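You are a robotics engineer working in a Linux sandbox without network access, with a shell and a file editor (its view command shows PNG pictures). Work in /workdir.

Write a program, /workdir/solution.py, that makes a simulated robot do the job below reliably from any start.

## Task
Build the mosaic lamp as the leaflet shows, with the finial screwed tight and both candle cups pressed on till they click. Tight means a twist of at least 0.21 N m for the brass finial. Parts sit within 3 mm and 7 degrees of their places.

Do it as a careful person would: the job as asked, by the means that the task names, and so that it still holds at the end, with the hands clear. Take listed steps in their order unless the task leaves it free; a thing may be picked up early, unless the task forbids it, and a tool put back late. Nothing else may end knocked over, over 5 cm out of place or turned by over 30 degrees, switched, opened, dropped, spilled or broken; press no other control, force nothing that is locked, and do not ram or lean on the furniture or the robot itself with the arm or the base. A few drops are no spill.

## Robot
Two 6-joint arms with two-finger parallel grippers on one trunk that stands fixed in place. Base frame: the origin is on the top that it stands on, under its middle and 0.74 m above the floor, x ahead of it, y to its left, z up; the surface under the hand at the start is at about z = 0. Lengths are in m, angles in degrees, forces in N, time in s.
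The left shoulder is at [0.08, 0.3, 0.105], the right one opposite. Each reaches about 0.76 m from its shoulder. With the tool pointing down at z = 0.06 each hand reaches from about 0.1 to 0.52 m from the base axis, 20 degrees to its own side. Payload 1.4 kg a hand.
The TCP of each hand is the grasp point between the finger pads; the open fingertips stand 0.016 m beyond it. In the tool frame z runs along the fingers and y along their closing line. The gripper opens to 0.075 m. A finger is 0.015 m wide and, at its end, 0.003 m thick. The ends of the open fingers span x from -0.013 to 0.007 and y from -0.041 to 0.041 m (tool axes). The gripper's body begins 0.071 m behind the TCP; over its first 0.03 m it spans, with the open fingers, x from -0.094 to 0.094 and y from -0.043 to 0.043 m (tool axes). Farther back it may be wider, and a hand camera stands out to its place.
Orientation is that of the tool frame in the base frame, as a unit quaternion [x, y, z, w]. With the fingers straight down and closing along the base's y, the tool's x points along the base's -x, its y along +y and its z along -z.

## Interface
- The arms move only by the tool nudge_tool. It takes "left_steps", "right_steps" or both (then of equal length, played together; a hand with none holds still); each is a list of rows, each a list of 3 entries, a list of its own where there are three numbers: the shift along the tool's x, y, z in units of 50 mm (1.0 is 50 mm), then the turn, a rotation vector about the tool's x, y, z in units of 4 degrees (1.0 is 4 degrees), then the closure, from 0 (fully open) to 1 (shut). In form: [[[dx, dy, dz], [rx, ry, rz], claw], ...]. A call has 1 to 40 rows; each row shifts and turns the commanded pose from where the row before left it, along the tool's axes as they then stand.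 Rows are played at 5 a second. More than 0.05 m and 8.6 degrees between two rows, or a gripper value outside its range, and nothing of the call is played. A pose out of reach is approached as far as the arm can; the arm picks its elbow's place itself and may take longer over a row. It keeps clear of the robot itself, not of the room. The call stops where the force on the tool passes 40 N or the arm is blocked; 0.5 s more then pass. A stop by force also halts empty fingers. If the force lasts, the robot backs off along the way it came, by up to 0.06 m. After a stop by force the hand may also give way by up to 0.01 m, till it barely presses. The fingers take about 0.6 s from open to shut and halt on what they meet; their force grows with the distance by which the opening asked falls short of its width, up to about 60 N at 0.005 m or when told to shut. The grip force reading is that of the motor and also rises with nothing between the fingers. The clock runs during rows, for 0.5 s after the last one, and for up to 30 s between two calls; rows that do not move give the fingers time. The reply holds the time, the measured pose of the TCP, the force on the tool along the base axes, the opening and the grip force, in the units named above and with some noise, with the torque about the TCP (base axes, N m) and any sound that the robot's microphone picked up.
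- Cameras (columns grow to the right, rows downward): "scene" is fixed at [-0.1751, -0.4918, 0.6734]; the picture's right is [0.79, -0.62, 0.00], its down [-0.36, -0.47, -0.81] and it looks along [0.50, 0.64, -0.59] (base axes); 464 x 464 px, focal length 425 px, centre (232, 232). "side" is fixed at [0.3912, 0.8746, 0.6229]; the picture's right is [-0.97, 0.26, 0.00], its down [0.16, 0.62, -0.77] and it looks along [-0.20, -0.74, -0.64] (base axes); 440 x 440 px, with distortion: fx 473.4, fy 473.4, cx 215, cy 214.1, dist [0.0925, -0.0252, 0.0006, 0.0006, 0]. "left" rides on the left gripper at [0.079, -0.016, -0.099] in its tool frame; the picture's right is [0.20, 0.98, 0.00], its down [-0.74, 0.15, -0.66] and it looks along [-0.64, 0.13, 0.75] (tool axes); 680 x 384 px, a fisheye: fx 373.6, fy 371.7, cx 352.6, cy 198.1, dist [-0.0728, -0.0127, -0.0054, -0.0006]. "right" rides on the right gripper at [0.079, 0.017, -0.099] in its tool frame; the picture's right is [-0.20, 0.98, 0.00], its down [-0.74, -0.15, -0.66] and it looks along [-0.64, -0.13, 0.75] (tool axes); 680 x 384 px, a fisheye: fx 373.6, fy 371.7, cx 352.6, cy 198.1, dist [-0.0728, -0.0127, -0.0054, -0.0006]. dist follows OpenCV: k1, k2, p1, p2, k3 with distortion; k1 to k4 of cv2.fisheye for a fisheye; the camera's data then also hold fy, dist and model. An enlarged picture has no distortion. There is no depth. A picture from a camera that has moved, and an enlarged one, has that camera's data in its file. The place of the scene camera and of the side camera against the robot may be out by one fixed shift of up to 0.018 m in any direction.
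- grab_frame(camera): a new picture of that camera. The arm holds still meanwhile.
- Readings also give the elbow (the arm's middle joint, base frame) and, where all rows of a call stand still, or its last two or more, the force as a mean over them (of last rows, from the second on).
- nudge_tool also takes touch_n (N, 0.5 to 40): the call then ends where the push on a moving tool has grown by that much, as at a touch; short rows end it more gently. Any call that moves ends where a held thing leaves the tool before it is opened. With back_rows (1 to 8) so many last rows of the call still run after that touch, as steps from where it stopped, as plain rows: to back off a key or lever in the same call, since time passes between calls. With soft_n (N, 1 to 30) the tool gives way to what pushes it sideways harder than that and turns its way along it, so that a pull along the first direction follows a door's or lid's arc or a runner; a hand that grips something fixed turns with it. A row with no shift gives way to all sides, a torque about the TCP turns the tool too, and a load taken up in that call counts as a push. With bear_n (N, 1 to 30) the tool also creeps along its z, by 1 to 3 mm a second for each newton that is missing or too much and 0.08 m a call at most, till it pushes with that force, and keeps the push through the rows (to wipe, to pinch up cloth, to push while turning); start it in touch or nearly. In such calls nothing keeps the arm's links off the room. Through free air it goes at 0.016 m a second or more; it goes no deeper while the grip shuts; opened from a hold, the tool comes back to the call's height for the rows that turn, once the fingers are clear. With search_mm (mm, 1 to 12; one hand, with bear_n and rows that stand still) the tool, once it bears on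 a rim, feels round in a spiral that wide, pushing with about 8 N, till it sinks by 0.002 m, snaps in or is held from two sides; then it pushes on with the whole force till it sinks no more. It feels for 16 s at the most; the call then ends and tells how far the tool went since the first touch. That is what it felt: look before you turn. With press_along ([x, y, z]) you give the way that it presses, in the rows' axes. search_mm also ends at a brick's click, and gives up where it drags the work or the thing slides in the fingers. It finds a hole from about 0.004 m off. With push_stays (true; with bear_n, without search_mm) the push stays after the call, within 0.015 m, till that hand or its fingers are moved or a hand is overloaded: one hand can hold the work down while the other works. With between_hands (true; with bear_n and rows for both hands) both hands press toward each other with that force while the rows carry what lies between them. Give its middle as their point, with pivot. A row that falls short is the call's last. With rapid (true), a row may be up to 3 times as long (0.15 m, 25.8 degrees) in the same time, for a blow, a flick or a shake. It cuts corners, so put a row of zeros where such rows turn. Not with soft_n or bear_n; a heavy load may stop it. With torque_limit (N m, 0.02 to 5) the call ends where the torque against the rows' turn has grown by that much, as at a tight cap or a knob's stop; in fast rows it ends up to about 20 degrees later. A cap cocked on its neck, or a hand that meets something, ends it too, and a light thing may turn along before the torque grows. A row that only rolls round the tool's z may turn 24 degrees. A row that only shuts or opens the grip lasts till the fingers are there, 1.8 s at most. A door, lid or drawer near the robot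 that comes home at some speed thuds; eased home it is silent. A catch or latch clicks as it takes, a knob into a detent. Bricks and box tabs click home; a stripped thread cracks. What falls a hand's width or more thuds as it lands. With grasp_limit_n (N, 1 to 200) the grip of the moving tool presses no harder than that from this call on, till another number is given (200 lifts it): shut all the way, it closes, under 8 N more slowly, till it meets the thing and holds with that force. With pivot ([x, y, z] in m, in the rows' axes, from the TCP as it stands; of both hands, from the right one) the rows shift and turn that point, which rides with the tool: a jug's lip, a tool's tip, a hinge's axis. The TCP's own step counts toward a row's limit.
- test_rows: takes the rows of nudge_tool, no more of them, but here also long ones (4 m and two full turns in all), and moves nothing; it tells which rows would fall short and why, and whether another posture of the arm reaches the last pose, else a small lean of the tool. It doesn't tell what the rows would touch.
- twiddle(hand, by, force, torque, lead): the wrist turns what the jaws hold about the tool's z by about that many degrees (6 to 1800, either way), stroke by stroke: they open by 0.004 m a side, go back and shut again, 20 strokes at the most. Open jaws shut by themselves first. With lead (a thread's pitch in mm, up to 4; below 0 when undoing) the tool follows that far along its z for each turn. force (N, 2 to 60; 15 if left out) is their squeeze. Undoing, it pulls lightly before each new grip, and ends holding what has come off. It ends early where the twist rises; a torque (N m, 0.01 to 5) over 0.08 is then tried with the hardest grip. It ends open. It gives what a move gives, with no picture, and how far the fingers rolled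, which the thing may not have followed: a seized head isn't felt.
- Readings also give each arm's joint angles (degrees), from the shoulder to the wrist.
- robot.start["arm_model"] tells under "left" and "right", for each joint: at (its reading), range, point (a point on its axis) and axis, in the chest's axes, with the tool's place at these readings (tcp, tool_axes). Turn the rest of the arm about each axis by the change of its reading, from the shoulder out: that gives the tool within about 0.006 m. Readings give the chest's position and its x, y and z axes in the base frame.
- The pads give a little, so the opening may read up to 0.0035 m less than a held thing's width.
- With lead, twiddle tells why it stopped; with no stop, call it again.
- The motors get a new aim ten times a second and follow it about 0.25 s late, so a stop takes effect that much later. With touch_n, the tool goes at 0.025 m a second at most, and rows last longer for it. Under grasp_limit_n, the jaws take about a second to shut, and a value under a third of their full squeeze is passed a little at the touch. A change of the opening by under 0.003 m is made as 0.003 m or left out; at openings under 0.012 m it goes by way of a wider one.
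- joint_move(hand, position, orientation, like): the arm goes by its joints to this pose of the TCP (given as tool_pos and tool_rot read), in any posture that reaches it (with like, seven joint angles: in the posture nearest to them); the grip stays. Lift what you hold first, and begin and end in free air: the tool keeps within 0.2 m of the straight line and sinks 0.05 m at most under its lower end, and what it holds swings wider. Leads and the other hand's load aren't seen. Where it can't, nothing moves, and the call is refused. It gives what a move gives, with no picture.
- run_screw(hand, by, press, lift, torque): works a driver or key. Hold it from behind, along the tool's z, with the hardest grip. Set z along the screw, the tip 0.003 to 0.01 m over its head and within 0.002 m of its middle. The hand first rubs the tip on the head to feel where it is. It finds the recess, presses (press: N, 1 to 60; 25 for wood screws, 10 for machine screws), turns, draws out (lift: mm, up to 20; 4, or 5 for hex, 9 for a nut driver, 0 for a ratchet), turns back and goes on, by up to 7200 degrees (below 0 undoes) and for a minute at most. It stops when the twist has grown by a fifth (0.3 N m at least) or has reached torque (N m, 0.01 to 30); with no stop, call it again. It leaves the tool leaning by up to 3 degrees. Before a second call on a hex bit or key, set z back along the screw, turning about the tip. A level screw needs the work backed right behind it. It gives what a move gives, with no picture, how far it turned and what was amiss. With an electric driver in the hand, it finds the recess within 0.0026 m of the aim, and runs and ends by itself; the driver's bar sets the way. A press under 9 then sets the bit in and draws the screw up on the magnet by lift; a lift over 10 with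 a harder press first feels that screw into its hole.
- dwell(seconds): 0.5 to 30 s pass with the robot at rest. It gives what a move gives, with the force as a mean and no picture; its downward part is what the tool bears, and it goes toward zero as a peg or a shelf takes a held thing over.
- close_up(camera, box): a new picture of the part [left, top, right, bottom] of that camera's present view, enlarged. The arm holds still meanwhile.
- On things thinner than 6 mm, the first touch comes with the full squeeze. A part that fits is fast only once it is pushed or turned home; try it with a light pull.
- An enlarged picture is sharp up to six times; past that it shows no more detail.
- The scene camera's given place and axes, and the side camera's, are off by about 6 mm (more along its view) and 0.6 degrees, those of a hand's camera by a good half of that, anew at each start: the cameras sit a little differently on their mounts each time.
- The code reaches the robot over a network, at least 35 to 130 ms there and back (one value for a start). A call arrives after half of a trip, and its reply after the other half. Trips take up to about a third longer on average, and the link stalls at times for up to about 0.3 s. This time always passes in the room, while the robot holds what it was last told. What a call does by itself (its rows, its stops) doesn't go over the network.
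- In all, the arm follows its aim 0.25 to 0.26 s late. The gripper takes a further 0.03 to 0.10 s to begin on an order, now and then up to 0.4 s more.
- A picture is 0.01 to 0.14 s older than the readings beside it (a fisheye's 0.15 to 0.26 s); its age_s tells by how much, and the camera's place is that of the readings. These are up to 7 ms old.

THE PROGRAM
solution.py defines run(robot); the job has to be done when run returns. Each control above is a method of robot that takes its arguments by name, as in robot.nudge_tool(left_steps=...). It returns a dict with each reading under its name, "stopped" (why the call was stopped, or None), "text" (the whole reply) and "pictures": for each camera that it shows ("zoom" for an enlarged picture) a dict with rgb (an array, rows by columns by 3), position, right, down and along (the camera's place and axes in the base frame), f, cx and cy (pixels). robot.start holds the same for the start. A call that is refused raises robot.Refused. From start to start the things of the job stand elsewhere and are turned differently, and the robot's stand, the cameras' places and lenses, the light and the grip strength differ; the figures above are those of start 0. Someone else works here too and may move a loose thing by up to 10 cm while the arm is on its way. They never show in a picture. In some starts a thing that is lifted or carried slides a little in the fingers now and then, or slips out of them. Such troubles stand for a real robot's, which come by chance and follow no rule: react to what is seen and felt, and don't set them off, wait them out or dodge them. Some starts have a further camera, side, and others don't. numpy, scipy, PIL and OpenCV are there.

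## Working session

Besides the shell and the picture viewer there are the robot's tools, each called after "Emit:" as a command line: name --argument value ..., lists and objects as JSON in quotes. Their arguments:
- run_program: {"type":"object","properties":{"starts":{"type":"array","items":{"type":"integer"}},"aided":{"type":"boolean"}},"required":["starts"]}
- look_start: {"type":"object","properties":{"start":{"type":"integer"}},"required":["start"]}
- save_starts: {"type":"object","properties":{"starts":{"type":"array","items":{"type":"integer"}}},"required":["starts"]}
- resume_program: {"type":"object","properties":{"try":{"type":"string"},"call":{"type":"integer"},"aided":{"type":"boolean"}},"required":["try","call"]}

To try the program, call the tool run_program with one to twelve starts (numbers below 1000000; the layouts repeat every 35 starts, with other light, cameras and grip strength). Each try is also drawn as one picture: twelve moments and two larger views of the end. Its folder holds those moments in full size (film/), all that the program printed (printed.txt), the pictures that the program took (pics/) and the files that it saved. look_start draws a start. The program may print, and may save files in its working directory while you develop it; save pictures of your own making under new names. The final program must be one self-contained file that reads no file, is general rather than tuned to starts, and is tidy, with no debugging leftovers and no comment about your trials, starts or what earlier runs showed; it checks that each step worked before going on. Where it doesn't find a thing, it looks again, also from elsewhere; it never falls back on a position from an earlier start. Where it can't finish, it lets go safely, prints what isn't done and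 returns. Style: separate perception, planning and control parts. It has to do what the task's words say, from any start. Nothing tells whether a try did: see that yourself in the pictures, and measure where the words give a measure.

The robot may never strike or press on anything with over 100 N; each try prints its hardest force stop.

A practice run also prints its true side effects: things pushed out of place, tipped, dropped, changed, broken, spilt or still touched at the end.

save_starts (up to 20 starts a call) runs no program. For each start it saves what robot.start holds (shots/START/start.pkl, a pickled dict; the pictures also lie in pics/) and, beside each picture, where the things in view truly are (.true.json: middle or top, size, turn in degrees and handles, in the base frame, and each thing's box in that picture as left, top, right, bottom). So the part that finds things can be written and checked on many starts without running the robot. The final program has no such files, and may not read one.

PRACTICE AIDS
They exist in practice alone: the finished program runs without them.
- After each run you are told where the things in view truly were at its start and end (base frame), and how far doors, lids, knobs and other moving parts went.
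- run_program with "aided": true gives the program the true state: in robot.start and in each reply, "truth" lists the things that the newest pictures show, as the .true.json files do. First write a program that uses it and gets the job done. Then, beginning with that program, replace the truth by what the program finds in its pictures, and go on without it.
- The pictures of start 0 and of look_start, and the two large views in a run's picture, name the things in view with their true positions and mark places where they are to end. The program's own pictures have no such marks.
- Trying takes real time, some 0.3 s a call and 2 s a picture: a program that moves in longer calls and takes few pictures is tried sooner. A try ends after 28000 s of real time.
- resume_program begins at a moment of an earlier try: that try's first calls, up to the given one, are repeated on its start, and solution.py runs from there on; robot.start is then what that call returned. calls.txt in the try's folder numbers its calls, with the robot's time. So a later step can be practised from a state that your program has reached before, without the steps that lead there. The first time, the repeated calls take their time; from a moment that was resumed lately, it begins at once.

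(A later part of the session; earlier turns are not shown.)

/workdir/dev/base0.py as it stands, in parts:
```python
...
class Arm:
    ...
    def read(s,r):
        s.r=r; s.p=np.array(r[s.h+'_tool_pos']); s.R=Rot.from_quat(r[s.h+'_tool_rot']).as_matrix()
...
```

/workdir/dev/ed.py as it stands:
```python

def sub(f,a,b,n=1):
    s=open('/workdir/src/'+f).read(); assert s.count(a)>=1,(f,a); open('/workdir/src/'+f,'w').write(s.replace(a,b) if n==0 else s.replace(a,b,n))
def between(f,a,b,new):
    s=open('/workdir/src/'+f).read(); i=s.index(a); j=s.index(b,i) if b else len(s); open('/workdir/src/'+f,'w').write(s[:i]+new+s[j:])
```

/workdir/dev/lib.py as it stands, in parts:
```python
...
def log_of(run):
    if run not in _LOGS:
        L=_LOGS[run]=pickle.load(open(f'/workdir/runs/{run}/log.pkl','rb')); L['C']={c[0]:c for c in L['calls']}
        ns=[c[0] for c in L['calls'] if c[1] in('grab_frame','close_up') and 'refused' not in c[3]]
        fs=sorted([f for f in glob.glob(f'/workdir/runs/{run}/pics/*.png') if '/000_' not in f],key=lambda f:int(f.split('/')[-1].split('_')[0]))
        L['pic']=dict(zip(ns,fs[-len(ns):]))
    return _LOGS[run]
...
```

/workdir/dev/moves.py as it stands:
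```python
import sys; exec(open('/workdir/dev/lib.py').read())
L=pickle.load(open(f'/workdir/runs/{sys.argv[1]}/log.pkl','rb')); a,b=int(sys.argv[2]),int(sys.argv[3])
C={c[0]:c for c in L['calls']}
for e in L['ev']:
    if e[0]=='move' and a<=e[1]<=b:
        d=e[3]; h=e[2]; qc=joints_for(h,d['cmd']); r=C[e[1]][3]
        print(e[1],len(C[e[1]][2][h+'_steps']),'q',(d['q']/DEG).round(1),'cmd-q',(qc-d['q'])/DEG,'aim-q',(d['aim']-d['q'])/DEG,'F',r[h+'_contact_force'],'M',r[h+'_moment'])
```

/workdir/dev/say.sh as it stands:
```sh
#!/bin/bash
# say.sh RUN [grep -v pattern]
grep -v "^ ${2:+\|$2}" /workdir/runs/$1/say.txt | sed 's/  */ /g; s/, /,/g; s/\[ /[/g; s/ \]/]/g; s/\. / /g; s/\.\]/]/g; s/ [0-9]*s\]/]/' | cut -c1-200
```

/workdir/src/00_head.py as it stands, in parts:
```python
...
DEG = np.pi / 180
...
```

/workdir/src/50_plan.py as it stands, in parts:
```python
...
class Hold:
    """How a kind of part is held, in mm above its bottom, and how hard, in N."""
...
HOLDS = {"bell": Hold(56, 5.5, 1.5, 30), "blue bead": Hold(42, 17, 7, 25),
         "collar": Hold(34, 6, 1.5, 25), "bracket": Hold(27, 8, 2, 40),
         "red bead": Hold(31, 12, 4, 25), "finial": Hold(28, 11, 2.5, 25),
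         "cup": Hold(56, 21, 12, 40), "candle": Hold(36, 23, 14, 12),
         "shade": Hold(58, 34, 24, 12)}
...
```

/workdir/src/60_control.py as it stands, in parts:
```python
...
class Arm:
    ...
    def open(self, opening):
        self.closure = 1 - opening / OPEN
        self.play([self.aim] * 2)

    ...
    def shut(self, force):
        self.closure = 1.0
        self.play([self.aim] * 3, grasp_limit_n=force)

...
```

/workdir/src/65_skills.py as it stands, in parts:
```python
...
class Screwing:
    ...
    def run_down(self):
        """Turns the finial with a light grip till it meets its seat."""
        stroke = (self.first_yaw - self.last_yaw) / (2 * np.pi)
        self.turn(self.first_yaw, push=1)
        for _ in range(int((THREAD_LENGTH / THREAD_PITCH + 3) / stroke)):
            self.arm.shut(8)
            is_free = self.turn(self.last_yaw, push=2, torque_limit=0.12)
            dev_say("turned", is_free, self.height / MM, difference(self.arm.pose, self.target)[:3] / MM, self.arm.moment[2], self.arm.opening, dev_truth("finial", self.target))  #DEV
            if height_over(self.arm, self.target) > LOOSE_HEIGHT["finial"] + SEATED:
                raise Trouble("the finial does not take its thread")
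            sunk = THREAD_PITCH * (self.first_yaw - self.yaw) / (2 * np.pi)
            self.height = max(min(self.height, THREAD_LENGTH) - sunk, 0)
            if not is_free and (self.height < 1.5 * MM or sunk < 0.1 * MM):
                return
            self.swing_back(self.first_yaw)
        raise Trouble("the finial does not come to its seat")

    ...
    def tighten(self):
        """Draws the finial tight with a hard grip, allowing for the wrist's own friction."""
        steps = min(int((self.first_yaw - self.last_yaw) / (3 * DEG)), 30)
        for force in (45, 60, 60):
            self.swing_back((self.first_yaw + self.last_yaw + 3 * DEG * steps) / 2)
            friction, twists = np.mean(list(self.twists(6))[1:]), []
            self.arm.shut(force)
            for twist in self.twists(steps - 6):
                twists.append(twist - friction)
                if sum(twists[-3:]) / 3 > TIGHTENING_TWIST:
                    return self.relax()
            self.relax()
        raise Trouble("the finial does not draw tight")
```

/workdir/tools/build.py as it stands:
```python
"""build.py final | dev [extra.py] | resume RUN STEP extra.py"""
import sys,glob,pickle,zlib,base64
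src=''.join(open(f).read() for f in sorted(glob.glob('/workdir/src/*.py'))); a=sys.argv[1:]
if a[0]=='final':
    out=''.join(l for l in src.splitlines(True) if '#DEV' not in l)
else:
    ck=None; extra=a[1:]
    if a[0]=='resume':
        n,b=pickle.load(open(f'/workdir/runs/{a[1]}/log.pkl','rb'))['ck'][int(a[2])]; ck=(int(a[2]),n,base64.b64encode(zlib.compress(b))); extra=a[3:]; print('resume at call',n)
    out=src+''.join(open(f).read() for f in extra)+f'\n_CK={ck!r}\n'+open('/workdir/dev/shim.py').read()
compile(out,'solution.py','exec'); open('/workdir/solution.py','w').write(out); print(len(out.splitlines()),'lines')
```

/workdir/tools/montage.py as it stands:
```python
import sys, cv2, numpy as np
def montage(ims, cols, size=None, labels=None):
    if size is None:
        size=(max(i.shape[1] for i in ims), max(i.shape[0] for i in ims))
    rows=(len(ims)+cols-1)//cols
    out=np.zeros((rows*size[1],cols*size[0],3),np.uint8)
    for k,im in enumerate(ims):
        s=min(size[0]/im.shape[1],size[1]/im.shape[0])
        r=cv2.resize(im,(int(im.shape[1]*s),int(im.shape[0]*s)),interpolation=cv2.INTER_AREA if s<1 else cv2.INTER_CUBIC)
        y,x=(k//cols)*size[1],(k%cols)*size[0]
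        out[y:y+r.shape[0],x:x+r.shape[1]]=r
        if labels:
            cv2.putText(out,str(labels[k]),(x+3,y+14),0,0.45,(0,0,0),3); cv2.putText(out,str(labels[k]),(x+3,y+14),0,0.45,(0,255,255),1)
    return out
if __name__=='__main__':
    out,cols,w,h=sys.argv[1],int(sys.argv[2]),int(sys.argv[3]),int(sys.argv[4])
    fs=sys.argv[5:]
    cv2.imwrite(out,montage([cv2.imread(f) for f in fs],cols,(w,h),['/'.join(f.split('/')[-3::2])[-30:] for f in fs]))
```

```bash
cd /workdir && dev/say.sh 012_start7 | cut -c1-120 | head -80
```

```text
[361] anyhow finial left 17 0.71 0.71
[369] shut 0.0266 [-0.5 0.4 0.1 0.2 -0.2 0]
[370] drawn [-0.3 0 0.4 0.3 0.7 0] [-1.1 0.2 -5.9]
[371] lowered [-0.7 0 -9.1 -0 0 -0] [0.1 -0.5 2.3]
[374] TEXT stopped in row 22 (left hand): the torque grew by the amount asked; the commanded pose is now the measured on
[374] turned False -0.1326 [0.9 0.5 -2.9] -0.04 0.0276 [335,180,148,47,0]
[377] twist 0.05 0.6721 0.0377 [47,0] [85,0] [335,180,0,-90,0]
[378] twist 0.04 0.7773 0.0377 [47,0] [85,0] [335,180,0,-90,0]
[379] twist 0.01 0.5674 0.0377 [47,0] [85,0] [335,180,0,-90,0]
[380] twist 0 0.5314 0.0377 [47,0] [85,0] [335,180,0,-90,0]
[381] twist 0.02 0.5304 0.0377 [47,0] [85,0] [335,180,0,-90,0]
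[382] twist 0.05 0.6706 0.0377 [47,0] [85,0] [335,180,0,-90,0]
[384] twist 0.32 2.403 0.0269 [47,0] [85,0] [335,180,0,-90,0]
[385] twist 0.24 2.126 0.0269 [47,0] [85,0] [335,180,0,-90,0]
[386] twist 0.31 2.102 0.0269 [47,0] [85,0] [335,180,0,-90,0]
[387] twist 0.2 1.781 0.0269 [47,0] [85,0] [335,180,0,-90,0]
[388] twist 0.16 1.497 0.0269 [46,0] [85,0] [335,180,0,-90,0]
[389] twist 0.22 1.798 0.0266 [46,0] [85,0] [335,180,0,-90,0]
[390] twist 0.33 1.905 0.0264 [46,0] [85,0] [335,180,0,-90,0]
[391] twist 0.27 1.987 0.0264 [46,0] [85,0] [335,180,0,-90,0]
[392] twist 0.32 2.901 0.0264 [46,0] [85,0] [335,180,0,-90,0]
[393] twist 0.45 3.236 0.0264 [43,0] [85,0] [335,180,0,-90,0]
[394] twist 0.49 3.712 0.0264 [41,0] [85,0] [335,180,0,-90,0]
[395] twist 0.55 3.915 0.0262 [39,0] [85,0] [335,180,0,-90,0]
[396] twist 0.67 4.368 0.0262 [37,0] [85,0] [335,180,0,-90,0]
[397] twist 0.61 4.018 0.0262 [36,0] [85,0] [335,180,0,-90,0]
[398] twist 0.46 3.655 0.0264 [35,0] [85,0] [335,180,0,-90,0]
[399] twist 0.42 2.915 0.0266 [35,0] [85,0] [335,180,0,-90,0]
[400] twist 0.5 2.496 0.0266 [35,0] [85,0] [335,180,0,-90,0]
[401] twist 0.36 2.58 0.0269 [35,0] [85,0] [335,180,0,-90,0]
[402] twist 0.34 2.776 0.0269 [35,0] [85,0] [335,180,0,-90,0]
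[403] twist 0.32 2.088 0.0269 [34,0] [85,0] [335,180,0,-90,0]
[404] twist 0.23 2.005 0.0269 [34,0] [85,0] [335,180,0,-90,0]
[405] twist 0.12 1.197 0.0269 [34,0] [85,0] [335,180,0,-90,0]
[406] twist 0.14 1.513 0.0269 [34,0] [85,0] [335,180,0,-90,0]
[407] twist 0.17 1.573 0.0266 [34,0] [85,0] [335,180,0,-90,0]
[411] twist 0.03 0.2397 0.0377 [34,0] [85,0] [335,180,0,-90,0]
[412] twist 0.04 0.5517 0.0377 [34,0] [85,0] [335,180,0,-90,0]
[413] twist -0.02 0.5741 0.0377 [34,0] [85,0] [335,180,0,-90,0]
[414] twist 0 0.718 0.0377 [34,0] [85,0] [335,180,0,-90,0]
[415] twist 0 0.6667 0.0377 [34,0] [85,0] [335,180,0,-90,0]
[416] twist 0 0.4613 0.0377 [34,0] [85,0] [335,180,0,-90,0]
[418] twist 0.42 3.035 0.0264 [34,0] [85,0] [335,180,0,-90,0]
[419] twist 0.52 3.715 0.0264 [34,0] [85,0] [335,180,0,-91,0]
[420] twist 0.64 4.743 0.0266 [33,0] [85,0] [335,180,0,-91,0]
[421] twist 0.68 4.694 0.0269 [33,0] [84,0] [335,180,0,-91,0]
[422] twist 0.54 4.189 0.0269 [32,0] [84,0] [335,180,0,-91,0]
[423] twist 0.64 4.418 0.0269 [31,0] [84,0] [334,180,0,-91,0]
[424] twist 0.56 3.956 0.0271 [31,0] [84,0] [334,180,0,-91,0]
[425] twist 0.49 3.361 0.0269 [31,0] [84,0] [334,180,0,-91,0]
[426] twist 0.44 2.993 0.0269 [30,0] [84,0] [334,180,0,-91,0]
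[427] twist 0.42 2.593 0.0269 [30,0] [84,0] [334,180,0,-91,0]
[428] twist 0.37 2.125 0.0266 [30,0] [84,0] [334,180,0,-91,0]
[429] twist 0.28 1.947 0.0264 [30,0] [84,0] [334,180,0,-91,0]
[430] twist 0.37 2.556 0.0264 [30,0] [84,0] [334,180,0,-91,0]
[431] twist 0.46 3.443 0.0264 [30,0] [84,0] [334,180,0,-91,0]
[432] twist 0.57 3.984 0.0262 [29,0] [84,0] [334,180,0,-91,0]
[433] twist 0.77 5.215 0.0262 [28,0] [83,0] [334,180,0,-92,0]
[434] twist 0.76 5.059 0.0262 [26,0] [82,0] [334,181,0,-93,0]
[435] twist 0.85 5.61 0.0262 [24,0] [81,0] [334,181,0,-94,0]
[436] twist 0.85 5.557 0.0262 [21,0] [79,0] [333,182,0,-95,0]
[437] twist 0.74 4.983 0.0262 [18,0] [77,0] [333,183,0,-98,0]
[438] twist 0.97 5.443 0.0262 [16,0] [75,0] [333,183,0,-100,0]
[439] twist 0.81 5.451 0.0262 [14,0] [74,0] [332,184,0,-101,0]
[440] twist 0.86 5.136 0.0262 [12,0] [72,0] [332,185,0,-103,0]
[441] twist 0.58 4.461 0.0262 [9,0] [69,0] [331,186,0,-106,0]
[445] twist 0.03 0.1578 0.0382 [9,0] [69,0] [331,186,0,-106,0]
[446] twist 0.02 0.8184 0.0382 [9,0] [69,0] [331,186,0,-106,0]
[447] twist 0.03 0.4198 0.0382 [9,0] [69,0] [331,186,0,-106,0]
[448] twist 0.04 0.4317 0.0382 [9,0] [69,0] [331,186,0,-106,0]
[449] twist 0.02 0.6726 0.0382 [9,0] [69,0] [331,186,0,-106,0]
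[450] twist 0.01 0.5635 0.0382 [9,0] [69,0] [331,186,0,-106,0]
[452] twist 0.32 2.667 0.0269 [9,0] [69,0] [331,186,0,-106,0]
[453] twist 0.15 1.787 0.0266 [9,0] [69,0] [331,186,0,-106,0]
[454] twist 0.27 2.731 0.0264 [9,0] [69,0] [331,186,0,-106,0]
[455] twist 0.42 3.507 0.0264 [8,0] [69,0] [331,186,0,-106,0]
[456] twist 0.52 4.337 0.0264 [8,0] [69,0] [331,186,0,-106,0]
[457] twist 0.69 4.883 0.0262 [8,0] [69,0] [331,186,0,-106,0]
[458] twist 0.75 5.107 0.0262 [7,0] [69,0] [331,186,0,-106,0]
[459] twist 0.72 4.991 0.0262 [7,0] [69,0] [331,186,0,-106,0]
```

```bash
cd /workdir && dev/say.sh 012_start7 | cut -c1-160 | tail -n +81 | head -14; python3 dev/moves.py 012_start7 371 376 | sed 's/  */ /g' | cut -c1-190
```

```text
[460] twist 0.65 4.764 0.0264 [6,0] [68,0] [331,186,0,-106,0]
[461] twist 0.52 4.053 0.0264 [6,0] [68,0] [331,186,0,-106,0]
[462] twist 0.56 3.797 0.0264 [6,0] [68,0] [331,186,0,-106,0]
[463] twist 0.46 2.978 0.0262 [6,0] [68,0] [331,186,0,-106,0]
[464] twist 0.76 4.063 0.0262 [5,0] [68,0] [331,186,0,-107,0]
[465] twist 0.45 2.796 0.0257 [5,0] [68,0] [331,186,0,-107,0]
[466] twist 0.1 1.259 0.025 [5,0] [68,0] [331,186,0,-107,0]
[467] twist 0.2 1.022 0.0245 [5,0] [68,0] [331,186,0,-107,0]
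[468] TEXT stopped in row 3 (left hand): the held thing left the tool; the commanded pose is now the measured one
[468] EXC ~~~~~~~~~~~~~~~~^^
<run_path>.Trouble: the part slipped out of the fingers

371 3 q [-23.1 0.4 4.2 -21.1 -0.1 0.3] cmd-q [ 0.21 -0.26 0.18 -0.23 0.05 -0.57] aim-q [-0.02 0. -0. 0.01 0.03 0. ] F [0.1, -0.5, 2.3] M [0.0, 0.04, 0.04]
372 11 q [-25. 6. -2.4 -7. 17. 75.9] cmd-q [ 0.15 0.44 -0.2 0.63 -0.45 0.43] aim-q [ 0.14 0.11 -0.16 0.62 -0.57 0.65] F [0.4, 0.8, 0.5] M [0.06, 0.0, -0.17]
373 3 q [-25. 6.2 -2.6 -6.8 16.9 76.4] cmd-q [ 0.1 0.07 -0.18 0.36 -0.31 -0.07] aim-q [ 0.09 -0.06 0.03 0.36 -0.49 0.15] F [-0.7, 1.4, 0.4] M [0.0, 0.0, -0.05]
374 22 q [-21. 5.3 -0.9 -9.1 -16.9 -71.2] cmd-q [ 0.18 0.88 -0.9 1.95 -0.49 -5.49] aim-q [-0.13 0.34 -1.05 1.9 -0.36 -4.86] F [0.9, -1.0, 0.5] M [-0.01, 0.04, -0.04]
375 2 q [-20.9 5.3 -1. -9.1 -16.9 -71.2] cmd-q [ 0.22 0.1 -0.16 -0.02 -0.25 -0.65] aim-q [-0.09 -0.03 0.05 -0.02 0.01 -0.03] F [-0.2, -1.0, -0.5] M [-0.01, 0.03, -0.04]
376 17 q [-24.3 2.9 1.3 -15.3 12.2 45.3] cmd-q [-0.13 -0.04 -0.1 0.18 0.18 -0.13] aim-q [-0.14 -0.17 0.11 0.19 0. 0.1 ] F [1.1, 0.3, 0.9] M [-0.05, 0.0, -0.04]
```

```bash
cd /workdir && python3 - <<'EOF'
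exec(open('dev/ed.py').read())
sub('65_skills.py','self.arm.shut(8)','self.arm.shut(HOLDS["finial"].force)')
sub('65_skills.py','(45, 60, 60)','(48, 60, 60)')
sub('65_skills.py','(3 * DEG)), 30)','(3 * DEG)), 26)')
sub('50_plan.py','Hold(28, 11, 2.5, 25)','Hold(28, 11, 2.5, 22)')
EOF
python3 tools/build.py dev
```

```text
1993 lines
```

Emit:
run_program --starts '[2,11,12,13,14,15]' --aided true

```text
start 2: the program ran to its end; ended at 880 s after 510 calls; force stops 0; side effects: none; picture: runs/013_start2/film.png
truly, at the start (base frame, m): brass bell middle [0.385, 0.52, 0.02], turned -90.0 degrees; blue eye bead middle [0.235, 0.44, 0.021], turned -90.0 degrees; brass collar middle [0.385, 0.36, 0.01], turned -90.0 degrees; two-armed bracket middle [0.31, 0.445, 0.016], turned -90.0 degrees; red bead middle [0.235, 0.525, 0.016], turned -90.0 degrees; votive candle middle [0.292, -0.032, 0.02], turned -87.0 degrees; mosaic shade middle [0.374, -0.029, 0.039], turned -87.0 degrees; votive candle middle [0.305, -0.102, 0.02], turned -107.0 degrees; mosaic shade middle [0.379, -0.138, 0.039], turned -87.0 degrees; brass finial middle [0.235, 0.36, 0.024], turned 90.0 degrees; candle cup middle [0.212, -0.036, 0.018], turned 93.0 degrees; candle cup middle [0.217, -0.146, 0.018], turned 93.0 degrees; orange napkin middle [0.369, -0.317, 0.018], its own corners [[0.377, -0.298, 0.001], [0.471, -0.343, 0.001], [0.281, -0.307, 0.04], [0.233, -0.303, 0.001]], 22% lying open; lamp foot middle [0.335, 0.18, 0.08], turned -90.0 degrees; lamp leaflet middle [0.555, 0.158, 0.133], turned -89.0 degrees; green stem tray middle [0.31, 0.445, 0.007], turned -90.0 degrees
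truly, at the end (base frame, m): brass bell middle [0.334, 0.179, 0.046], turned -161.0 degrees; blue eye bead middle [0.336, 0.18, 0.079], turned 89.0 degrees; brass collar middle [0.335, 0.18, 0.102], turned -125.0 degrees; two-armed bracket middle [0.335, 0.18, 0.12], turned 91.0 degrees; red bead middle [0.334, 0.179, 0.136], turned 172.0 degrees; votive candle middle [0.332, 0.259, 0.153], turned -85.0 degrees; mosaic shade middle [0.336, 0.1, 0.175], turned -95.0 degrees; votive candle middle [0.336, 0.1, 0.153], turned -86.0 degrees; mosaic shade middle [0.333, 0.259, 0.175], turned -45.0 degrees; brass finial middle [0.335, 0.18, 0.167], turned -22.0 degrees; candle cup middle [0.336, 0.1, 0.133], turned 176.0 degrees; candle cup middle [0.333, 0.26, 0.133], turned 94.0 degrees; green stem tray middle [0.31, 0.445, 0.007], turned -90.0 degrees; orange napkin middle [0.369, -0.317, 0.018], its own corners [[0.377, -0.298, 0.001], [0.471, -0.343, 0.001], [0.281, -0.307, 0.04], [0.233, -0.303, 0.001]], 22% lying open; lamp foot middle [0.335, 0.18, 0.08], turned -90.0 degrees; green shade tray middle [0.297, -0.087, 0.007], turned -87.0 degrees
Attempt 1 at the bracket failed: the fingers met something beside the bracket.
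The lamp is built.
[509 876s] placed 1 [ 0.6 -0.7 -0.7  0.1 -0.2 -0. ] [333, 259, 140, -45, 0] | real 1399 s

start 11: the program ran to its end; ended at 726 s after 397 calls; force stops 0; side effects: none; picture: runs/013_start11/film.png
truly, at the start (base frame, m): brass bell middle [0.335, 0.27, 0.02], turned -90.0 degrees; blue eye bead middle [0.185, 0.19, 0.021], turned -90.0 degrees; brass collar middle [0.335, 0.11, 0.01], turned -90.0 degrees; two-armed bracket middle [0.26, 0.195, 0.016], turned -90.0 degrees; red bead middle [0.185, 0.275, 0.016], turned -90.0 degrees; votive candle middle [0.25, -0.311, 0.02], turned -164.0 degrees; mosaic shade middle [0.349, -0.284, 0.039], turned -90.0 degrees; votive candle middle [0.282, -0.37, 0.02], turned -156.0 degrees; mosaic shade middle [0.348, -0.394, 0.039], turned -90.0 degrees; brass finial middle [0.185, 0.11, 0.024], turned 90.0 degrees; candle cup middle [0.187, -0.284, 0.018], turned 90.0 degrees; candle cup middle [0.186, -0.394, 0.018], turned 90.0 degrees; yellow t-shirt middle [0.335, 0.434, 0.035], its own corners (two of the hem, then the upper outer ends) [[0.356, 0.344, 0.014], [0.369, 0.429, 0.002], [0.407, 0.504, 0.001], [0.245, 0.395, 0.004]], the middle of its top edge [0.294, 0.52, 0.004], 22% lying open; green shade tray middle [0.269, -0.339, 0.007], turned -90.0 degrees; green stem tray middle [0.26, 0.195, 0.007], turned -90.0 degrees; lamp leaflet middle [0.537, -0.103, 0.133], turned -93.0 degrees
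truly, at the end (base frame, m): brass bell middle [0.285, -0.071, 0.046], turned -157.0 degrees; blue eye bead middle [0.285, -0.071, 0.079], turned 69.0 degrees; brass collar middle [0.285, -0.071, 0.102], turned -71.0 degrees; two-armed bracket middle [0.285, -0.07, 0.12], turned -91.0 degrees; red bead middle [0.284, -0.07, 0.136], turned 129.0 degrees; votive candle middle [0.25, -0.311, 0.02], turned -164.0 degrees; mosaic shade middle [0.349, -0.284, 0.039], turned -90.0 degrees; votive candle middle [0.282, -0.37, 0.02], turned -156.0 degrees; mosaic shade middle [0.348, -0.394, 0.039], turned -90.0 degrees; brass finial middle [0.285, -0.07, 0.167], turned 35.0 degrees; candle cup middle [0.187, -0.284, 0.018], turned 90.0 degrees; candle cup middle [0.186, -0.394, 0.018], turned 90.0 degrees; green shade tray middle [0.269, -0.339, 0.007], turned -90.0 degrees; yellow t-shirt middle [0.335, 0.434, 0.035], its own corners (two of the hem, then the upper outer ends) [[0.356, 0.344, 0.014], [0.369, 0.429, 0.002], [0.407, 0.504, 0.001], [0.245, 0.395, 0.004]], the middle of its top edge [0.294, 0.52, 0.004], 22% lying open; green stem tray middle [0.26, 0.195, 0.007], turned -90.0 degrees; orange napkin middle [0.319, -0.567, 0.018], its own corners [[0.327, -0.548, 0.001], [0.421, -0.593, 0.001], [0.231, -0.557, 0.04], [0.183, -0.553, 0.001]], 22% lying open
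Attempt 1 at the finial failed: the finial is not where it was.
Attempt 1 at the cup failed: the right arm was stopped on its way.
Attempt 2 at the cup failed: the right arm was stopped on its way.
Attempt 3 at the cup failed: the right arm was stopped on its way.
Attempt 4 at the cup failed: the right arm was stopped on its way.
Attempt 5 at the cup failed: the right arm was stopped on its way.
Attempt 6 at the cup failed: the right arm was stopped on its way.
Attempt 7 at the cup failed: the right arm was stopped on its way.
Attempt 8 at the cup failed: the right arm was stopped on its way.
Stopped, as the cup cannot be built in.  Not built in: cup, cup, candle, candle, shade, shade.
[393 718s] TROUBLE the right arm was stopped on its way [187, -284, 4, 90, 0] | real 1164 s

start 12: the program ran to its end; ended at 708 s after 391 calls; force stops 0; side effects: none; picture: runs/013_start12/film.png
truly, at the start (base frame, m): brass bell middle [0.335, 0.27, 0.02], turned -90.0 degrees; blue eye bead middle [0.185, 0.19, 0.021], turned -90.0 degrees; brass collar middle [0.335, 0.11, 0.01], turned -90.0 degrees; two-armed bracket middle [0.26, 0.195, 0.016], turned -90.0 degrees; red bead middle [0.185, 0.275, 0.016], turned -90.0 degrees; votive candle middle [0.245, -0.315, 0.02], turned 88.0 degrees; mosaic shade middle [0.34, -0.28, 0.039], turned -90.0 degrees; votive candle middle [0.258, -0.39, 0.02], turned -90.0 degrees; mosaic shade middle [0.34, -0.39, 0.039], turned -90.0 degrees; brass finial middle [0.185, 0.11, 0.024], turned 90.0 degrees; candle cup middle [0.178, -0.28, 0.018], turned 90.0 degrees; candle cup middle [0.178, -0.39, 0.018], turned 90.0 degrees; yellow t-shirt middle [0.335, 0.434, 0.035], its own corners (two of the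 hem, then the upper outer ends) [[0.356, 0.344, 0.014], [0.369, 0.429, 0.002], [0.407, 0.504, 0.001], [0.245, 0.395, 0.004]], the middle of its top edge [0.294, 0.52, 0.004], 22% lying open; green shade tray middle [0.26, -0.335, 0.007], turned -90.0 degrees; green stem tray middle [0.26, 0.195, 0.007], turned -90.0 degrees; lamp leaflet middle [0.532, -0.075, 0.133], turned -88.0 degrees
truly, at the end (base frame, m): brass bell middle [0.284, -0.07, 0.046], turned -170.0 degrees; blue eye bead middle [0.286, -0.071, 0.079], turned -130.0 degrees; brass collar middle [0.286, -0.07, 0.102], turned -69.0 degrees; two-armed bracket middle [0.285, -0.07, 0.12], turned -90.0 degrees; red bead middle [0.284, -0.07, 0.136], turned 148.0 degrees; votive candle middle [0.245, -0.315, 0.02], turned 88.0 degrees; mosaic shade middle [0.34, -0.28, 0.039], turned -90.0 degrees; votive candle middle [0.258, -0.39, 0.02], turned -90.0 degrees; mosaic shade middle [0.34, -0.39, 0.039], turned -90.0 degrees; brass finial middle [0.285, -0.07, 0.167], turned 35.0 degrees; candle cup middle [0.178, -0.28, 0.018], turned 90.0 degrees; candle cup middle [0.178, -0.39, 0.018], turned 90.0 degrees; green shade tray middle [0.26, -0.335, 0.007], turned -90.0 degrees; yellow t-shirt middle [0.335, 0.434, 0.035], its own corners (two of the hem, then the upper outer ends) [[0.356, 0.344, 0.014], [0.369, 0.429, 0.002], [0.407, 0.504, 0.001], [0.245, 0.395, 0.004]], the middle of its top edge [0.294, 0.52, 0.004], 22% lying open; green stem tray middle [0.26, 0.195, 0.007], turned -90.0 degrees; orange napkin middle [0.319, -0.567, 0.018], its own corners [[0.327, -0.548, 0.001], [0.421, -0.593, 0.001], [0.231, -0.557, 0.04], [0.183, -0.553, 0.001]], 22% lying open
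Attempt 1 at the cup failed: the right arm was stopped on its way.
Attempt 2 at the cup failed: the right arm was stopped on its way.
Attempt 3 at the cup failed: the right arm was stopped on its way.
Attempt 4 at the cup failed: the right arm was stopped on its way.
Attempt 5 at the cup failed: the right arm was stopped on its way.
Attempt 6 at the cup failed: the right arm was stopped on its way.
Attempt 7 at the cup failed: the right arm was stopped on its way.
Attempt 8 at the cup failed: the right arm was stopped on its way.
Stopped, as the cup cannot be built in.  Not built in: cup, cup, candle, candle, shade, shade.
[387 701s] TROUBLE the right arm was stopped on its way [178, -280, 4, 90, 0] | real 1135 s

start 13: the program ran to its end; ended at 1808 s after 1028 calls; force stops 0; side effects: none; picture: runs/013_start13/film.png
truly, at the start (base frame, m): brass bell middle [0.335, 0.27, 0.02], turned -90.0 degrees; blue eye bead middle [0.185, 0.19, 0.021], turned -90.0 degrees; brass collar middle [0.335, 0.11, 0.01], turned -90.0 degrees; two-armed bracket middle [0.26, 0.195, 0.016], turned -90.0 degrees; red bead middle [0.185, 0.275, 0.016], turned -90.0 degrees; votive candle middle [0.279, -0.282, 0.02], turned -11.0 degrees; mosaic shade middle [0.34, -0.28, 0.039], turned -90.0 degrees; votive candle middle [0.258, -0.39, 0.02], turned -90.0 degrees; mosaic shade middle [0.34, -0.39, 0.039], turned -90.0 degrees; brass finial middle [0.185, 0.11, 0.024], turned 90.0 degrees; candle cup middle [0.178, -0.28, 0.018], turned 90.0 degrees; candle cup middle [0.178, -0.39, 0.018], turned 90.0 degrees; yellow t-shirt middle [0.335, 0.434, 0.035], its own corners (two of the hem, then the upper outer ends) [[0.356, 0.344, 0.014], [0.369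, 0.429, 0.002], [0.407, 0.504, 0.001], [0.245, 0.395, 0.004]], the middle of its top edge [0.294, 0.52, 0.004], 22% lying open; green shade tray middle [0.26, -0.335, 0.007], turned -90.0 degrees; green stem tray middle [0.26, 0.195, 0.007], turned -90.0 degrees; lamp leaflet middle [0.518, -0.116, 0.133], turned -94.0 degrees
truly, at the end (base frame, m): brass bell middle [0.285, -0.069, 0.046], turned -150.0 degrees; blue eye bead middle [0.284, -0.07, 0.079], turned 10.0 degrees; brass collar middle [0.285, -0.071, 0.102], turned -74.0 degrees; two-armed bracket middle [0.26, 0.195, 0.016], turned -90.0 degrees; red bead middle [0.185, 0.275, 0.016], turned -90.0 degrees; votive candle middle [0.279, -0.282, 0.02], turned -11.0 degrees; mosaic shade middle [0.34, -0.28, 0.039], turned -90.0 degrees; votive candle middle [0.258, -0.39, 0.02], turned -90.0 degrees; mosaic shade middle [0.34, -0.39, 0.039], turned -90.0 degrees; brass finial middle [0.185, 0.11, 0.024], turned 90.0 degrees; candle cup middle [0.178, -0.28, 0.018], turned 90.0 degrees; candle cup middle [0.178, -0.39, 0.018], turned 90.0 degrees; green shade tray middle [0.26, -0.335, 0.007], turned -90.0 degrees; yellow t-shirt middle [0.335, 0.434, 0.035], its own corners (two of the hem, then the upper outer ends) [[0.356, 0.344, 0.014], [0.369, 0.429, 0.002], [0.407, 0.504, 0.001], [0.245, 0.395, 0.004]], the middle of its top edge [0.294, 0.52, 0.004], 22% lying open; green stem tray middle [0.26, 0.195, 0.007], turned -90.0 degrees; orange napkin middle [0.319, -0.567, 0.018], its own corners [[0.327, -0.548, 0.001], [0.421, -0.593, 0.001], [0.231, -0.557, 0.04], [0.183, -0.553, 0.001]], 22% lying open
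Attempt 1 at the bracket failed: the bracket is nowhere to be seen.
Attempt 2 at the bracket failed: the bracket is nowhere to be seen.
Attempt 3 at the bracket failed: the bracket is nowhere to be seen.
Attempt 4 at the bracket failed: the bracket is nowhere to be seen.
Attempt 5 at the bracket failed: the bracket is nowhere to be seen.
Attempt 6 at the bracket failed: the bracket is nowhere to be seen.
Attempt 7 at the bracket failed: the bracket is nowhere to be seen.
Attempt 8 at the bracket failed: the bracket is nowhere to be seen.
Stopped, as the bracket cannot be built in.  Not built in: bracket, red bead, finial, cup, cup, candle, candle, shade, shade.
[1027 1801s] placed 0 [ 0.  0. -0.  0.  0.  0.] [260, 195, 4, -90, 0] | real 2634 s

start 14: the program ran to its end; ended at 964 s after 518 calls; force stops 0; side effects: none; picture: runs/013_start14/film.png
truly, at the start (base frame, m): brass bell middle [0.335, 0.27, 0.02], turned -90.0 degrees; blue eye bead middle [0.185, 0.19, 0.021], turned -90.0 degrees; brass collar middle [0.335, 0.11, 0.01], turned -90.0 degrees; two-armed bracket middle [0.26, 0.195, 0.016], turned -90.0 degrees; red bead middle [0.185, 0.275, 0.016], turned -90.0 degrees; votive candle middle [0.259, -0.278, 0.02], turned -89.0 degrees; mosaic shade middle [0.341, -0.277, 0.039], turned -89.0 degrees; votive candle middle [0.261, -0.388, 0.02], turned -89.0 degrees; mosaic shade middle [0.343, -0.387, 0.039], turned -89.0 degrees; brass finial middle [0.185, 0.11, 0.024], turned 90.0 degrees; candle cup middle [0.179, -0.28, 0.018], turned 91.0 degrees; candle cup middle [0.181, -0.39, 0.018], turned 91.0 degrees; yellow t-shirt middle [0.335, 0.434, 0.035], its own corners (two of the hem, then the upper outer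 ends) [[0.356, 0.344, 0.014], [0.369, 0.429, 0.002], [0.407, 0.504, 0.001], [0.245, 0.395, 0.004]], the middle of its top edge [0.294, 0.52, 0.004], 22% lying open; green shade tray middle [0.262, -0.333, 0.007], turned -89.0 degrees; green stem tray middle [0.26, 0.195, 0.007], turned -90.0 degrees; lamp leaflet middle [0.518, -0.123, 0.133], turned -94.0 degrees
truly, at the end (base frame, m): brass bell middle [0.284, -0.07, 0.046], turned -170.0 degrees; blue eye bead middle [0.286, -0.07, 0.079], turned -136.0 degrees; brass collar middle [0.286, -0.07, 0.102], turned -104.0 degrees; two-armed bracket middle [0.285, -0.07, 0.12], turned -91.0 degrees; red bead middle [0.285, -0.071, 0.136], turned 140.0 degrees; votive candle middle [0.283, -0.149, 0.153], turned -40.0 degrees; mosaic shade middle [0.286, 0.01, 0.175], turned -59.0 degrees; votive candle middle [0.286, 0.009, 0.153], turned -30.0 degrees; mosaic shade middle [0.283, -0.15, 0.175], turned -10.0 degrees; brass finial middle [0.285, -0.07, 0.167], turned 43.0 degrees; candle cup middle [0.284, -0.15, 0.133], turned -19.0 degrees; candle cup middle [0.287, 0.01, 0.133], turned -119.0 degrees; green shade tray middle [0.262, -0.333, 0.007], turned -89.0 degrees; yellow t-shirt middle [0.335, 0.434, 0.035], its own corners (two of the hem, then the upper outer ends) [[0.356, 0.344, 0.014], [0.369, 0.429, 0.002], [0.407, 0.504, 0.001], [0.245, 0.395, 0.004]], the middle of its top edge [0.294, 0.52, 0.004], 22% lying open; green stem tray middle [0.26, 0.195, 0.007], turned -90.0 degrees; orange napkin middle [0.319, -0.567, 0.018], its own corners [[0.327, -0.548, 0.001], [0.421, -0.593, 0.001], [0.231, -0.557, 0.04], [0.183, -0.553, 0.001]], 22% lying open
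Attempt 1 at the bracket failed: a pose is out of the right arm's reach.
The lamp is built.
[517 960s] placed 1 [-0.7  0.3 -1.3  0.1 -0.  -0. ] [286, 10, 140, -59, 0] | real 1549 s

start 15: the program ran to its end; ended at 890 s after 512 calls; force stops 0; side effects: none; picture: runs/013_start15/film.png
truly, at the start (base frame, m): brass bell middle [0.335, 0.27, 0.02], turned -90.0 degrees; blue eye bead middle [0.185, 0.19, 0.021], turned -90.0 degrees; brass collar middle [0.335, 0.11, 0.01], turned -90.0 degrees; two-armed bracket middle [0.26, 0.195, 0.016], turned -90.0 degrees; red bead middle [0.185, 0.275, 0.016], turned -90.0 degrees; votive candle middle [0.261, -0.316, 0.02], turned 26.0 degrees; mosaic shade middle [0.342, -0.275, 0.039], turned -89.0 degrees; votive candle middle [0.253, -0.38, 0.02], turned -69.0 degrees; mosaic shade middle [0.344, -0.385, 0.039], turned -89.0 degrees; brass finial middle [0.185, 0.11, 0.024], turned 90.0 degrees; candle cup middle [0.18, -0.277, 0.018], turned 91.0 degrees; candle cup middle [0.182, -0.387, 0.018], turned 91.0 degrees; yellow t-shirt middle [0.335, 0.434, 0.035], its own corners (two of the hem, then the upper outer ends) [[0.356, 0.344, 0.014], [0.369, 0.429, 0.002], [0.407, 0.504, 0.001], [0.245, 0.395, 0.004]], the middle of its top edge [0.294, 0.52, 0.004], 22% lying open; green shade tray middle [0.263, -0.331, 0.007], turned -89.0 degrees; green stem tray middle [0.26, 0.195, 0.007], turned -90.0 degrees; lamp leaflet middle [0.513, -0.105, 0.133], turned -91.0 degrees
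truly, at the end (base frame, m): brass bell middle [0.284, -0.07, 0.046], turned -180.0 degrees; blue eye bead middle [0.185, 0.19, 0.021], turned -90.0 degrees; brass collar middle [0.335, 0.11, 0.01], turned -90.0 degrees; two-armed bracket middle [0.26, 0.195, 0.016], turned -90.0 degrees; red bead middle [0.185, 0.275, 0.016], turned -90.0 degrees; votive candle middle [0.261, -0.316, 0.02], turned 26.0 degrees; mosaic shade middle [0.342, -0.275, 0.039], turned -89.0 degrees; votive candle middle [0.253, -0.38, 0.02], turned -69.0 degrees; mosaic shade middle [0.344, -0.385, 0.039], turned -89.0 degrees; brass finial middle [0.185, 0.11, 0.024], turned 90.0 degrees; candle cup middle [0.18, -0.277, 0.018], turned 91.0 degrees; candle cup middle [0.182, -0.387, 0.018], turned 91.0 degrees; green shade tray middle [0.263, -0.331, 0.007], turned -89.0 degrees; yellow t-shirt middle [0.335, 0.434, 0.035], its own corners (two of the hem, then the upper outer ends) [[0.356, 0.344, 0.014], [0.369, 0.429, 0.002], [0.407, 0.504, 0.001], [0.245, 0.395, 0.004]], the middle of its top edge [0.294, 0.52, 0.004], 22% lying open; green stem tray middle [0.26, 0.195, 0.007], turned -90.0 degrees; orange napkin middle [0.319, -0.567, 0.018], its own corners [[0.327, -0.548, 0.001], [0.421, -0.593, 0.001], [0.231, -0.557, 0.04], [0.183, -0.553, 0.001]], 22% lying open
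Attempt 1 at the blue bead failed: the blue bead is not where it was.
Attempt 2 at the blue bead failed: the blue bead is not where it was.
Attempt 3 at the blue bead failed: the blue bead is not where it was.
Attempt 4 at the blue bead failed: the blue bead is not where it was.
Attempt 5 at the blue bead failed: the blue bead is not where it was.
Attempt 6 at the blue bead failed: the blue bead is not where it was.
Attempt 7 at the blue bead failed: the blue bead is not where it was.
Attempt 8 at the blue bead failed: the blue bead is not where it was.
Stopped, as the blue bead cannot be built in.  Not built in: blue bead, collar, bracket, red bead, finial, cup, cup, candle, candle, shade, shade.
[511 886s] placed 0 [ 0. -0.  0.  0.  0.  0.] [185, 190, 4, -90, 0] | real 1255 s
```

```bash
cd /workdir; for r in 11 12; do dev/say.sh 013_start$r | sed -n '/== step 6/,$p' | head -4 | cut -c1-260; grep "TEXT" runs/013_start$r/say.txt | sed -n '2p'; done; dev/say.sh 013_start14 | sed -n '/== step 6/,/== step 8/p' | cut -c1-140; python3 - <<'EOF'
exec(open('/workdir/dev/lib.py').read())
for run,k in (('013_start13','bracket'),('013_start15','blue bead')):
    print(run,[(e[1],e[2][:3],round(e[3],2),round(float(e[4]),2)) for e in log_of(run)['ev'] if e[0]=='fit' and k in e[2] and e[3]>.3 and e[1]<200 and (e[2][:3]=='new' or log_of(run)['C'][e[1]][1]=='close_up' or k=='bracket')])
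EOF
```

```text
[332] == step 6 cup real 1064
[332] plan cup right 14 0.44 0.74
[337] TROUBLE the right arm was stopped on its way [187,-284,4,90,0]
[340] plan cup right 14 0.41 0.74
[326] == step 6 cup real 1031
[326] plan cup right 14 0.37 0.72
[331] TROUBLE the right arm was stopped on its way [178,-280,4,90,0]
[334] plan cup right 14 0.31 0.72
[341] == step 6 cup real 1074
[341] anyhow cup right -20 0.54 0.54
[349] shut 0.0567 [0.3 -1.2 -0.3 -0.2 0.2 -0.1]
[350] aside [185.2 190.3 4.3]
[355] lowered [-2.3 0.4 2.9 0.1 0.1 0.1] [-1.3 0 0.2]
[358] plan cup right 17 0.79 0.78
[366] shut 0.0562 [-0.7 -1.1 0.7 0.1 -0 0]
[371] raw grip [0.7 0.3 -0.5 0 -0.1 -0] 0.6822 0.9153
[371] grip [0.5 0.2 -0.2 0 -0.1 -0] opening 0.0562
[371] base True ['foot','bracket','bell','collar'] [-0.9 0 -0] from foot [-3.2 -80.1 118.9]
[375] above [0.3 0.3 0.9 0.2 0.2 0]
[376] lowered [0.7 0.8 3.1 0.5 -0.7 -0] [0.2 0.3 4.6]
[377] felt [1.8 0.2 4 0.4 -1 0.1] [-0.9 0.4 1.2]
[378] felt [1.1 1.2 4.1 0.6 -1 0.1] [-1.5 -0.8 2.3]
[379] felt [-1.5 -0.3 1.2 0.1 -0.1 0.1] [-2 -1.4 0.6]
[379] lowered [-1.5 -0.3 0.3 0.1 -0.1 0.1] [-2 -1.4 0.6]
[380] press 6 [-0.4 -0.1 6.3 -0.2 -0.1 -0] [-0.2 0.4 4] [284,-150,125,-19,1]
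[381] press 9 [-0.4 -0.9 5 -0.1 -0.2 -0.1] [-0.9 -0.8 7.1] [284,-150,124,-19,1]
[382] press 12 [-0.6 -0.7 3.7 -0.3 -0.1 0.1] [1 0.8 10.9] [284,-150,123,-19,1]
[383] press 15 [-1.2 -0.4 2.1 -0.2 -0.1 0.1] [0.5 0.2 14.6] [284,-150,122,-19,1]
[384] TEXT heard: snap
[384] press 18 [-2.1 -1.9 -1 -0.6 0.4 -0] [-0.1 1 15.8] [283,-150,120,-19,0]
[385] press 0 [-0.2 -0.5 0.6 -0.2 -0.4 -0] [-0.5 0.2 0.2] [283,-150,120,-19,0]
[390] placed 1 [-1.4 -0.6 -0.4 0.1 1.5 -0] [283,-150,120,-19,0]
[390] == step 7 cup real 1231
[390] plan cup right 14 0.75 0.71
[398] shut 0.0548 [1.5 -0 -0.7 -0.1 0.1 0.1]
[403] raw grip [1.2 0.4 -0.7 -0.4 -0.1 0.1] 0.7324 1.683
[403] grip [0.9 0.3 -0.2 -0.3 -0.1 0.2] opening 0.0548
[403] base True ['finial'] [-0.1 0.1 -0] from foot [2.6 79.8 119]
[407] above [0.1 -0.9 -1.4 0 -0 -0]
[408] lowered [-0.7 -1.7 1.3 -0.1 0.2 -0.1] [0.1 0.4 2.2]
[409] felt [-0.1 -2.1 3.6 -0.1 0.1 -0.6] [-1.2 -1.7 0]
[410] press 6 [0.1 -0.4 6.4 -0.2 0.2 -0.2] [1 2.1 4.3] [287,10,125,-119,1]
[411] press 9 [0.1 -0.6 4.8 -0.1 0.4 -0.2] [-2.5 -1.6 4.9] [287,10,124,-119,0]
[412] press 12 [-0.3 -0.5 4.2 -0 0.3 -0.2] [1.2 0.8 11.1] [287,10,124,-119,0]
[413] press 15 [-0.8 -0.6 2.3 -0 0.4 -0.2] [-0.3 -0.1 12.7] [287,10,123,-119,0]
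[414] TEXT heard: snap
[414] press 18 [-1 -1.1 -1.2 -0.4 0.7 -0.2] [-1.5 -0.8 14.9] [287,10,119,-119,0]
[415] press 0 [0.4 -0.2 1.3 0.1 0.1 -0.3] [-0.4 -0.1 -1.5] [287,10,120,-119,0]
[420] placed 1 [-0.2 -1.7 2.2 0.3 0.1 0] [287,10,120,-119,0]
[420] == step 8 candle real 1330
013_start13 [(5, 'bra', 0.51, 0.45), (11, 'bra', 0.64, 0.69), (11, 'bra', 0.45, 1.0), (12, 'new', 0.43, 1.0), (16, 'bra', 0.5, 0.79), (16, 'bra', 0.59, 0.68), (24, 'bra', 0.3, 1.0), (24, 'bra', 0.34, 0.61), (29, 'bra', 0.61, 0.41), (29, 'bra', 0.64, 0.68), (34, 'bra', 0.64, 0.43), (34, 'bra', 0.64, 0.68), (40, 'bra', 0.32, 0.9), (48, 'bra', 0.35, 0.41), (53, 'bra', 0.3, 0.9), (170, 'bra', 0.65, 0.78), (177, 'bra', 0.32, 0.34), (180, 'bra', 0.31, 0.74)]
013_start15 [(32, 'new', 0.76, 1.0), (155, 'new', 0.79, 1.0), (177, 'new', 0.35, 0.93)]
```

```bash
cd /workdir && python3 - <<'EOF'
exec(open('/workdir/dev/lib.py').read())
L=log_of('013_start12'); print(L['C'][331][3]['text'][:700], L['C'][331][3]['stopped'])
L=log_of('013_start15'); print([(e[1],e[2][:60]) for e in L['ev'] if e[0]=='say' and ('TROUBLE' in e[2] or 'plan' in e[2])][:6])
print([(e[1],e[2],round(e[3],2),round(float(e[4]),2)) for e in L['ev'] if e[0]=='fit' and 'blue' in e[2] and e[1]<170])
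EOF
python3 dev/moves.py 013_start12 327 332 | sed 's/  */ /g' | cut -c1-190; H=330 python3 dev/fits.py /tmp/a.png 013_start13 11,12,16,29,34,170
```

```text
time: 628.1
left_tool_pos: [0.2128, 0.3718, 0.2257]
left_tool_rot: [-0.216, 0.96, 0.042, 0.171]
left_contact_force: [0.0, 0.6, -0.3]
left_moment: [0.0, 0.03, -0.04]
left_opening: 0.075
left_finger_force: 0.0
left_joint angles: [-24.8, -25.5, 0.0, 100.0, 85.1, 90.5, 0.5]
left_elbow: [-0.0249, 0.2608, 0.3429]
right_tool_pos: [0.1782, -0.2788, 0.0479]
right_tool_rot: [0.33, 0.936, -0.054, 0.114]
right_contact_force: [0.6, -0.5, 0.1]
right_moment: [0.01, 0.04, 0.0]
right_opening: 0.0699
right_finger_force: 0.1
right_joint angles: [11.0, -36.6, 0.0, 145.8, 62.5, 101.9, 48.8]
right_elbow: [-0.0753, -0.326, 0.3169]
right hand out of reach, approached as far as the arm can: row 5 (row 5: the arm wou None
[(71, '[71 100s] plan bell left -30 0.54 0.36'), (106, '[106 163s] plan blue bead right -20 0.76 0.55'), (110, '[110 177s] TROUBLE the blue bead is not where it was [185, 1'), (155, '[155 251s] plan blue bead right -20 0.76 0.54'), (159, '[159 263s] TROUBLE the blue bead is not where it was [185, 1'), (220, '[220 362s] plan blue bead right -20 0.76 0.54')]
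[(13, 'blue bead', 0.53, 0.76), (28, 'blue bead', 0.61, 0.56), (31, 'blue bead', 0.57, 1.0), (31, 'blue bead', 0.27, 1.0), (31, 'blue bead', 0.32, 1.0), (32, 'new blue bead', 0.76, 1.0), (36, 'blue bead', 0.58, 1.0), (41, 'blue bead', 0.34, 1.0), (49, 'blue bead', 0.26, 1.0), (13, 'blue bead', 0.49, 0.78), (20, 'blue bead', 0.72, 0.11), (28, 'blue bead', 0.61, 0.56), (31, 'blue bead', 0.57, 1.0), (41, 'blue bead', 0.25, 1.0), (49, 'blue bead', 0.23, 1.0), (64, 'blue bead', 0.18, 0.75), (84, 'blue bead', 0.59, 1.0), (110, 'blue bead', 0.14, 1.0), (114, 'blue bead', 0.25, 1.0), (141, 'blue bead', 0.57, 0.73), (144, 'blue bead', 0.67, 0.11), (147, 'blue bead', 0.32, 0.82), (147, 'blue bead', 0.24, 1.0), (148, 'new blue bead', 0.15, 1.0), (151, 'blue bead', 0.53, 0.56), (154, 'blue bead', 0.59, 1.0), (154, 'blue bead', 0.28, 1.0), (154, 'blue bead', 0.24, 1.0), (155, 'new blue bead', 0.79, 1.0), (159, 'blue bead', 0.15, 1.0), (162, 'blue bead', 0.16, 0.77), (163, 'blue bead', 0.13, 0.78), (163, 'blue bead', 0.13, 0.78), (167, 'blue bead', 0.18, 0.81), (168, 'blue bead', 0.16, 0.78), (168, 'blue bead', 0.16, 0.78)]
327 19 q [ 10.9 -36.2 46.2 -18.3 -11.9 -48.7] cmd-q [-0.21 -0.4 -0.04 0.39 -0.38 -0.32] aim-q [-0.21 -0.21 -0.11 0.67 -0.28 -0.09] F [0.4, 0.1, 0.3] M [0.02, 0.03, -0.01]
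328 1 q [ 10.9 -36.2 46.2 -18.3 -11.9 -48.7] cmd-q [-0.21 -0.39 -0.04 0.38 -0.38 -0.32] aim-q [-0.21 -0.2 -0.11 0.66 -0.28 -0.1 ] F [0.0, -0.2, 0.4] M [0.01, 0.0, 0.0]
330 2 q [ 10.7 -36.3 46.2 -18.3 -11.9 -48.5] cmd-q [ 0. -0.31 -0.05 0.38 -0.41 -0.49] aim-q [ 0. -0.12 -0.12 0.66 -0.31 -0.26] F [0.0, 1.0, 0.1] M [0.03, 0.03, -0.04]
331 6 q [ 11. -36.6 55.8 -27.5 -11.9 -48.9] cmd-q [ 0.08 0.36 1.41 -1.36 -0.25 -0.33] aim-q [-0.09 0.22 1.34 -1.07 -0.23 -0.11] F [0.6, -0.5, 0.1] M [0.01, 0.04, 0.0]
332 2 q [ 11.1 -36.4 55.9 -27.8 -11.9 -49. ] cmd-q [ 0.04 -0.08 -0.03 0. -0.03 -0.09] aim-q [-0.13 -0.22 -0.1 0.29 -0.01 0.14] F [-0.1, 0.1, -0.2] M [0.02, 0.03, 0.01]
```

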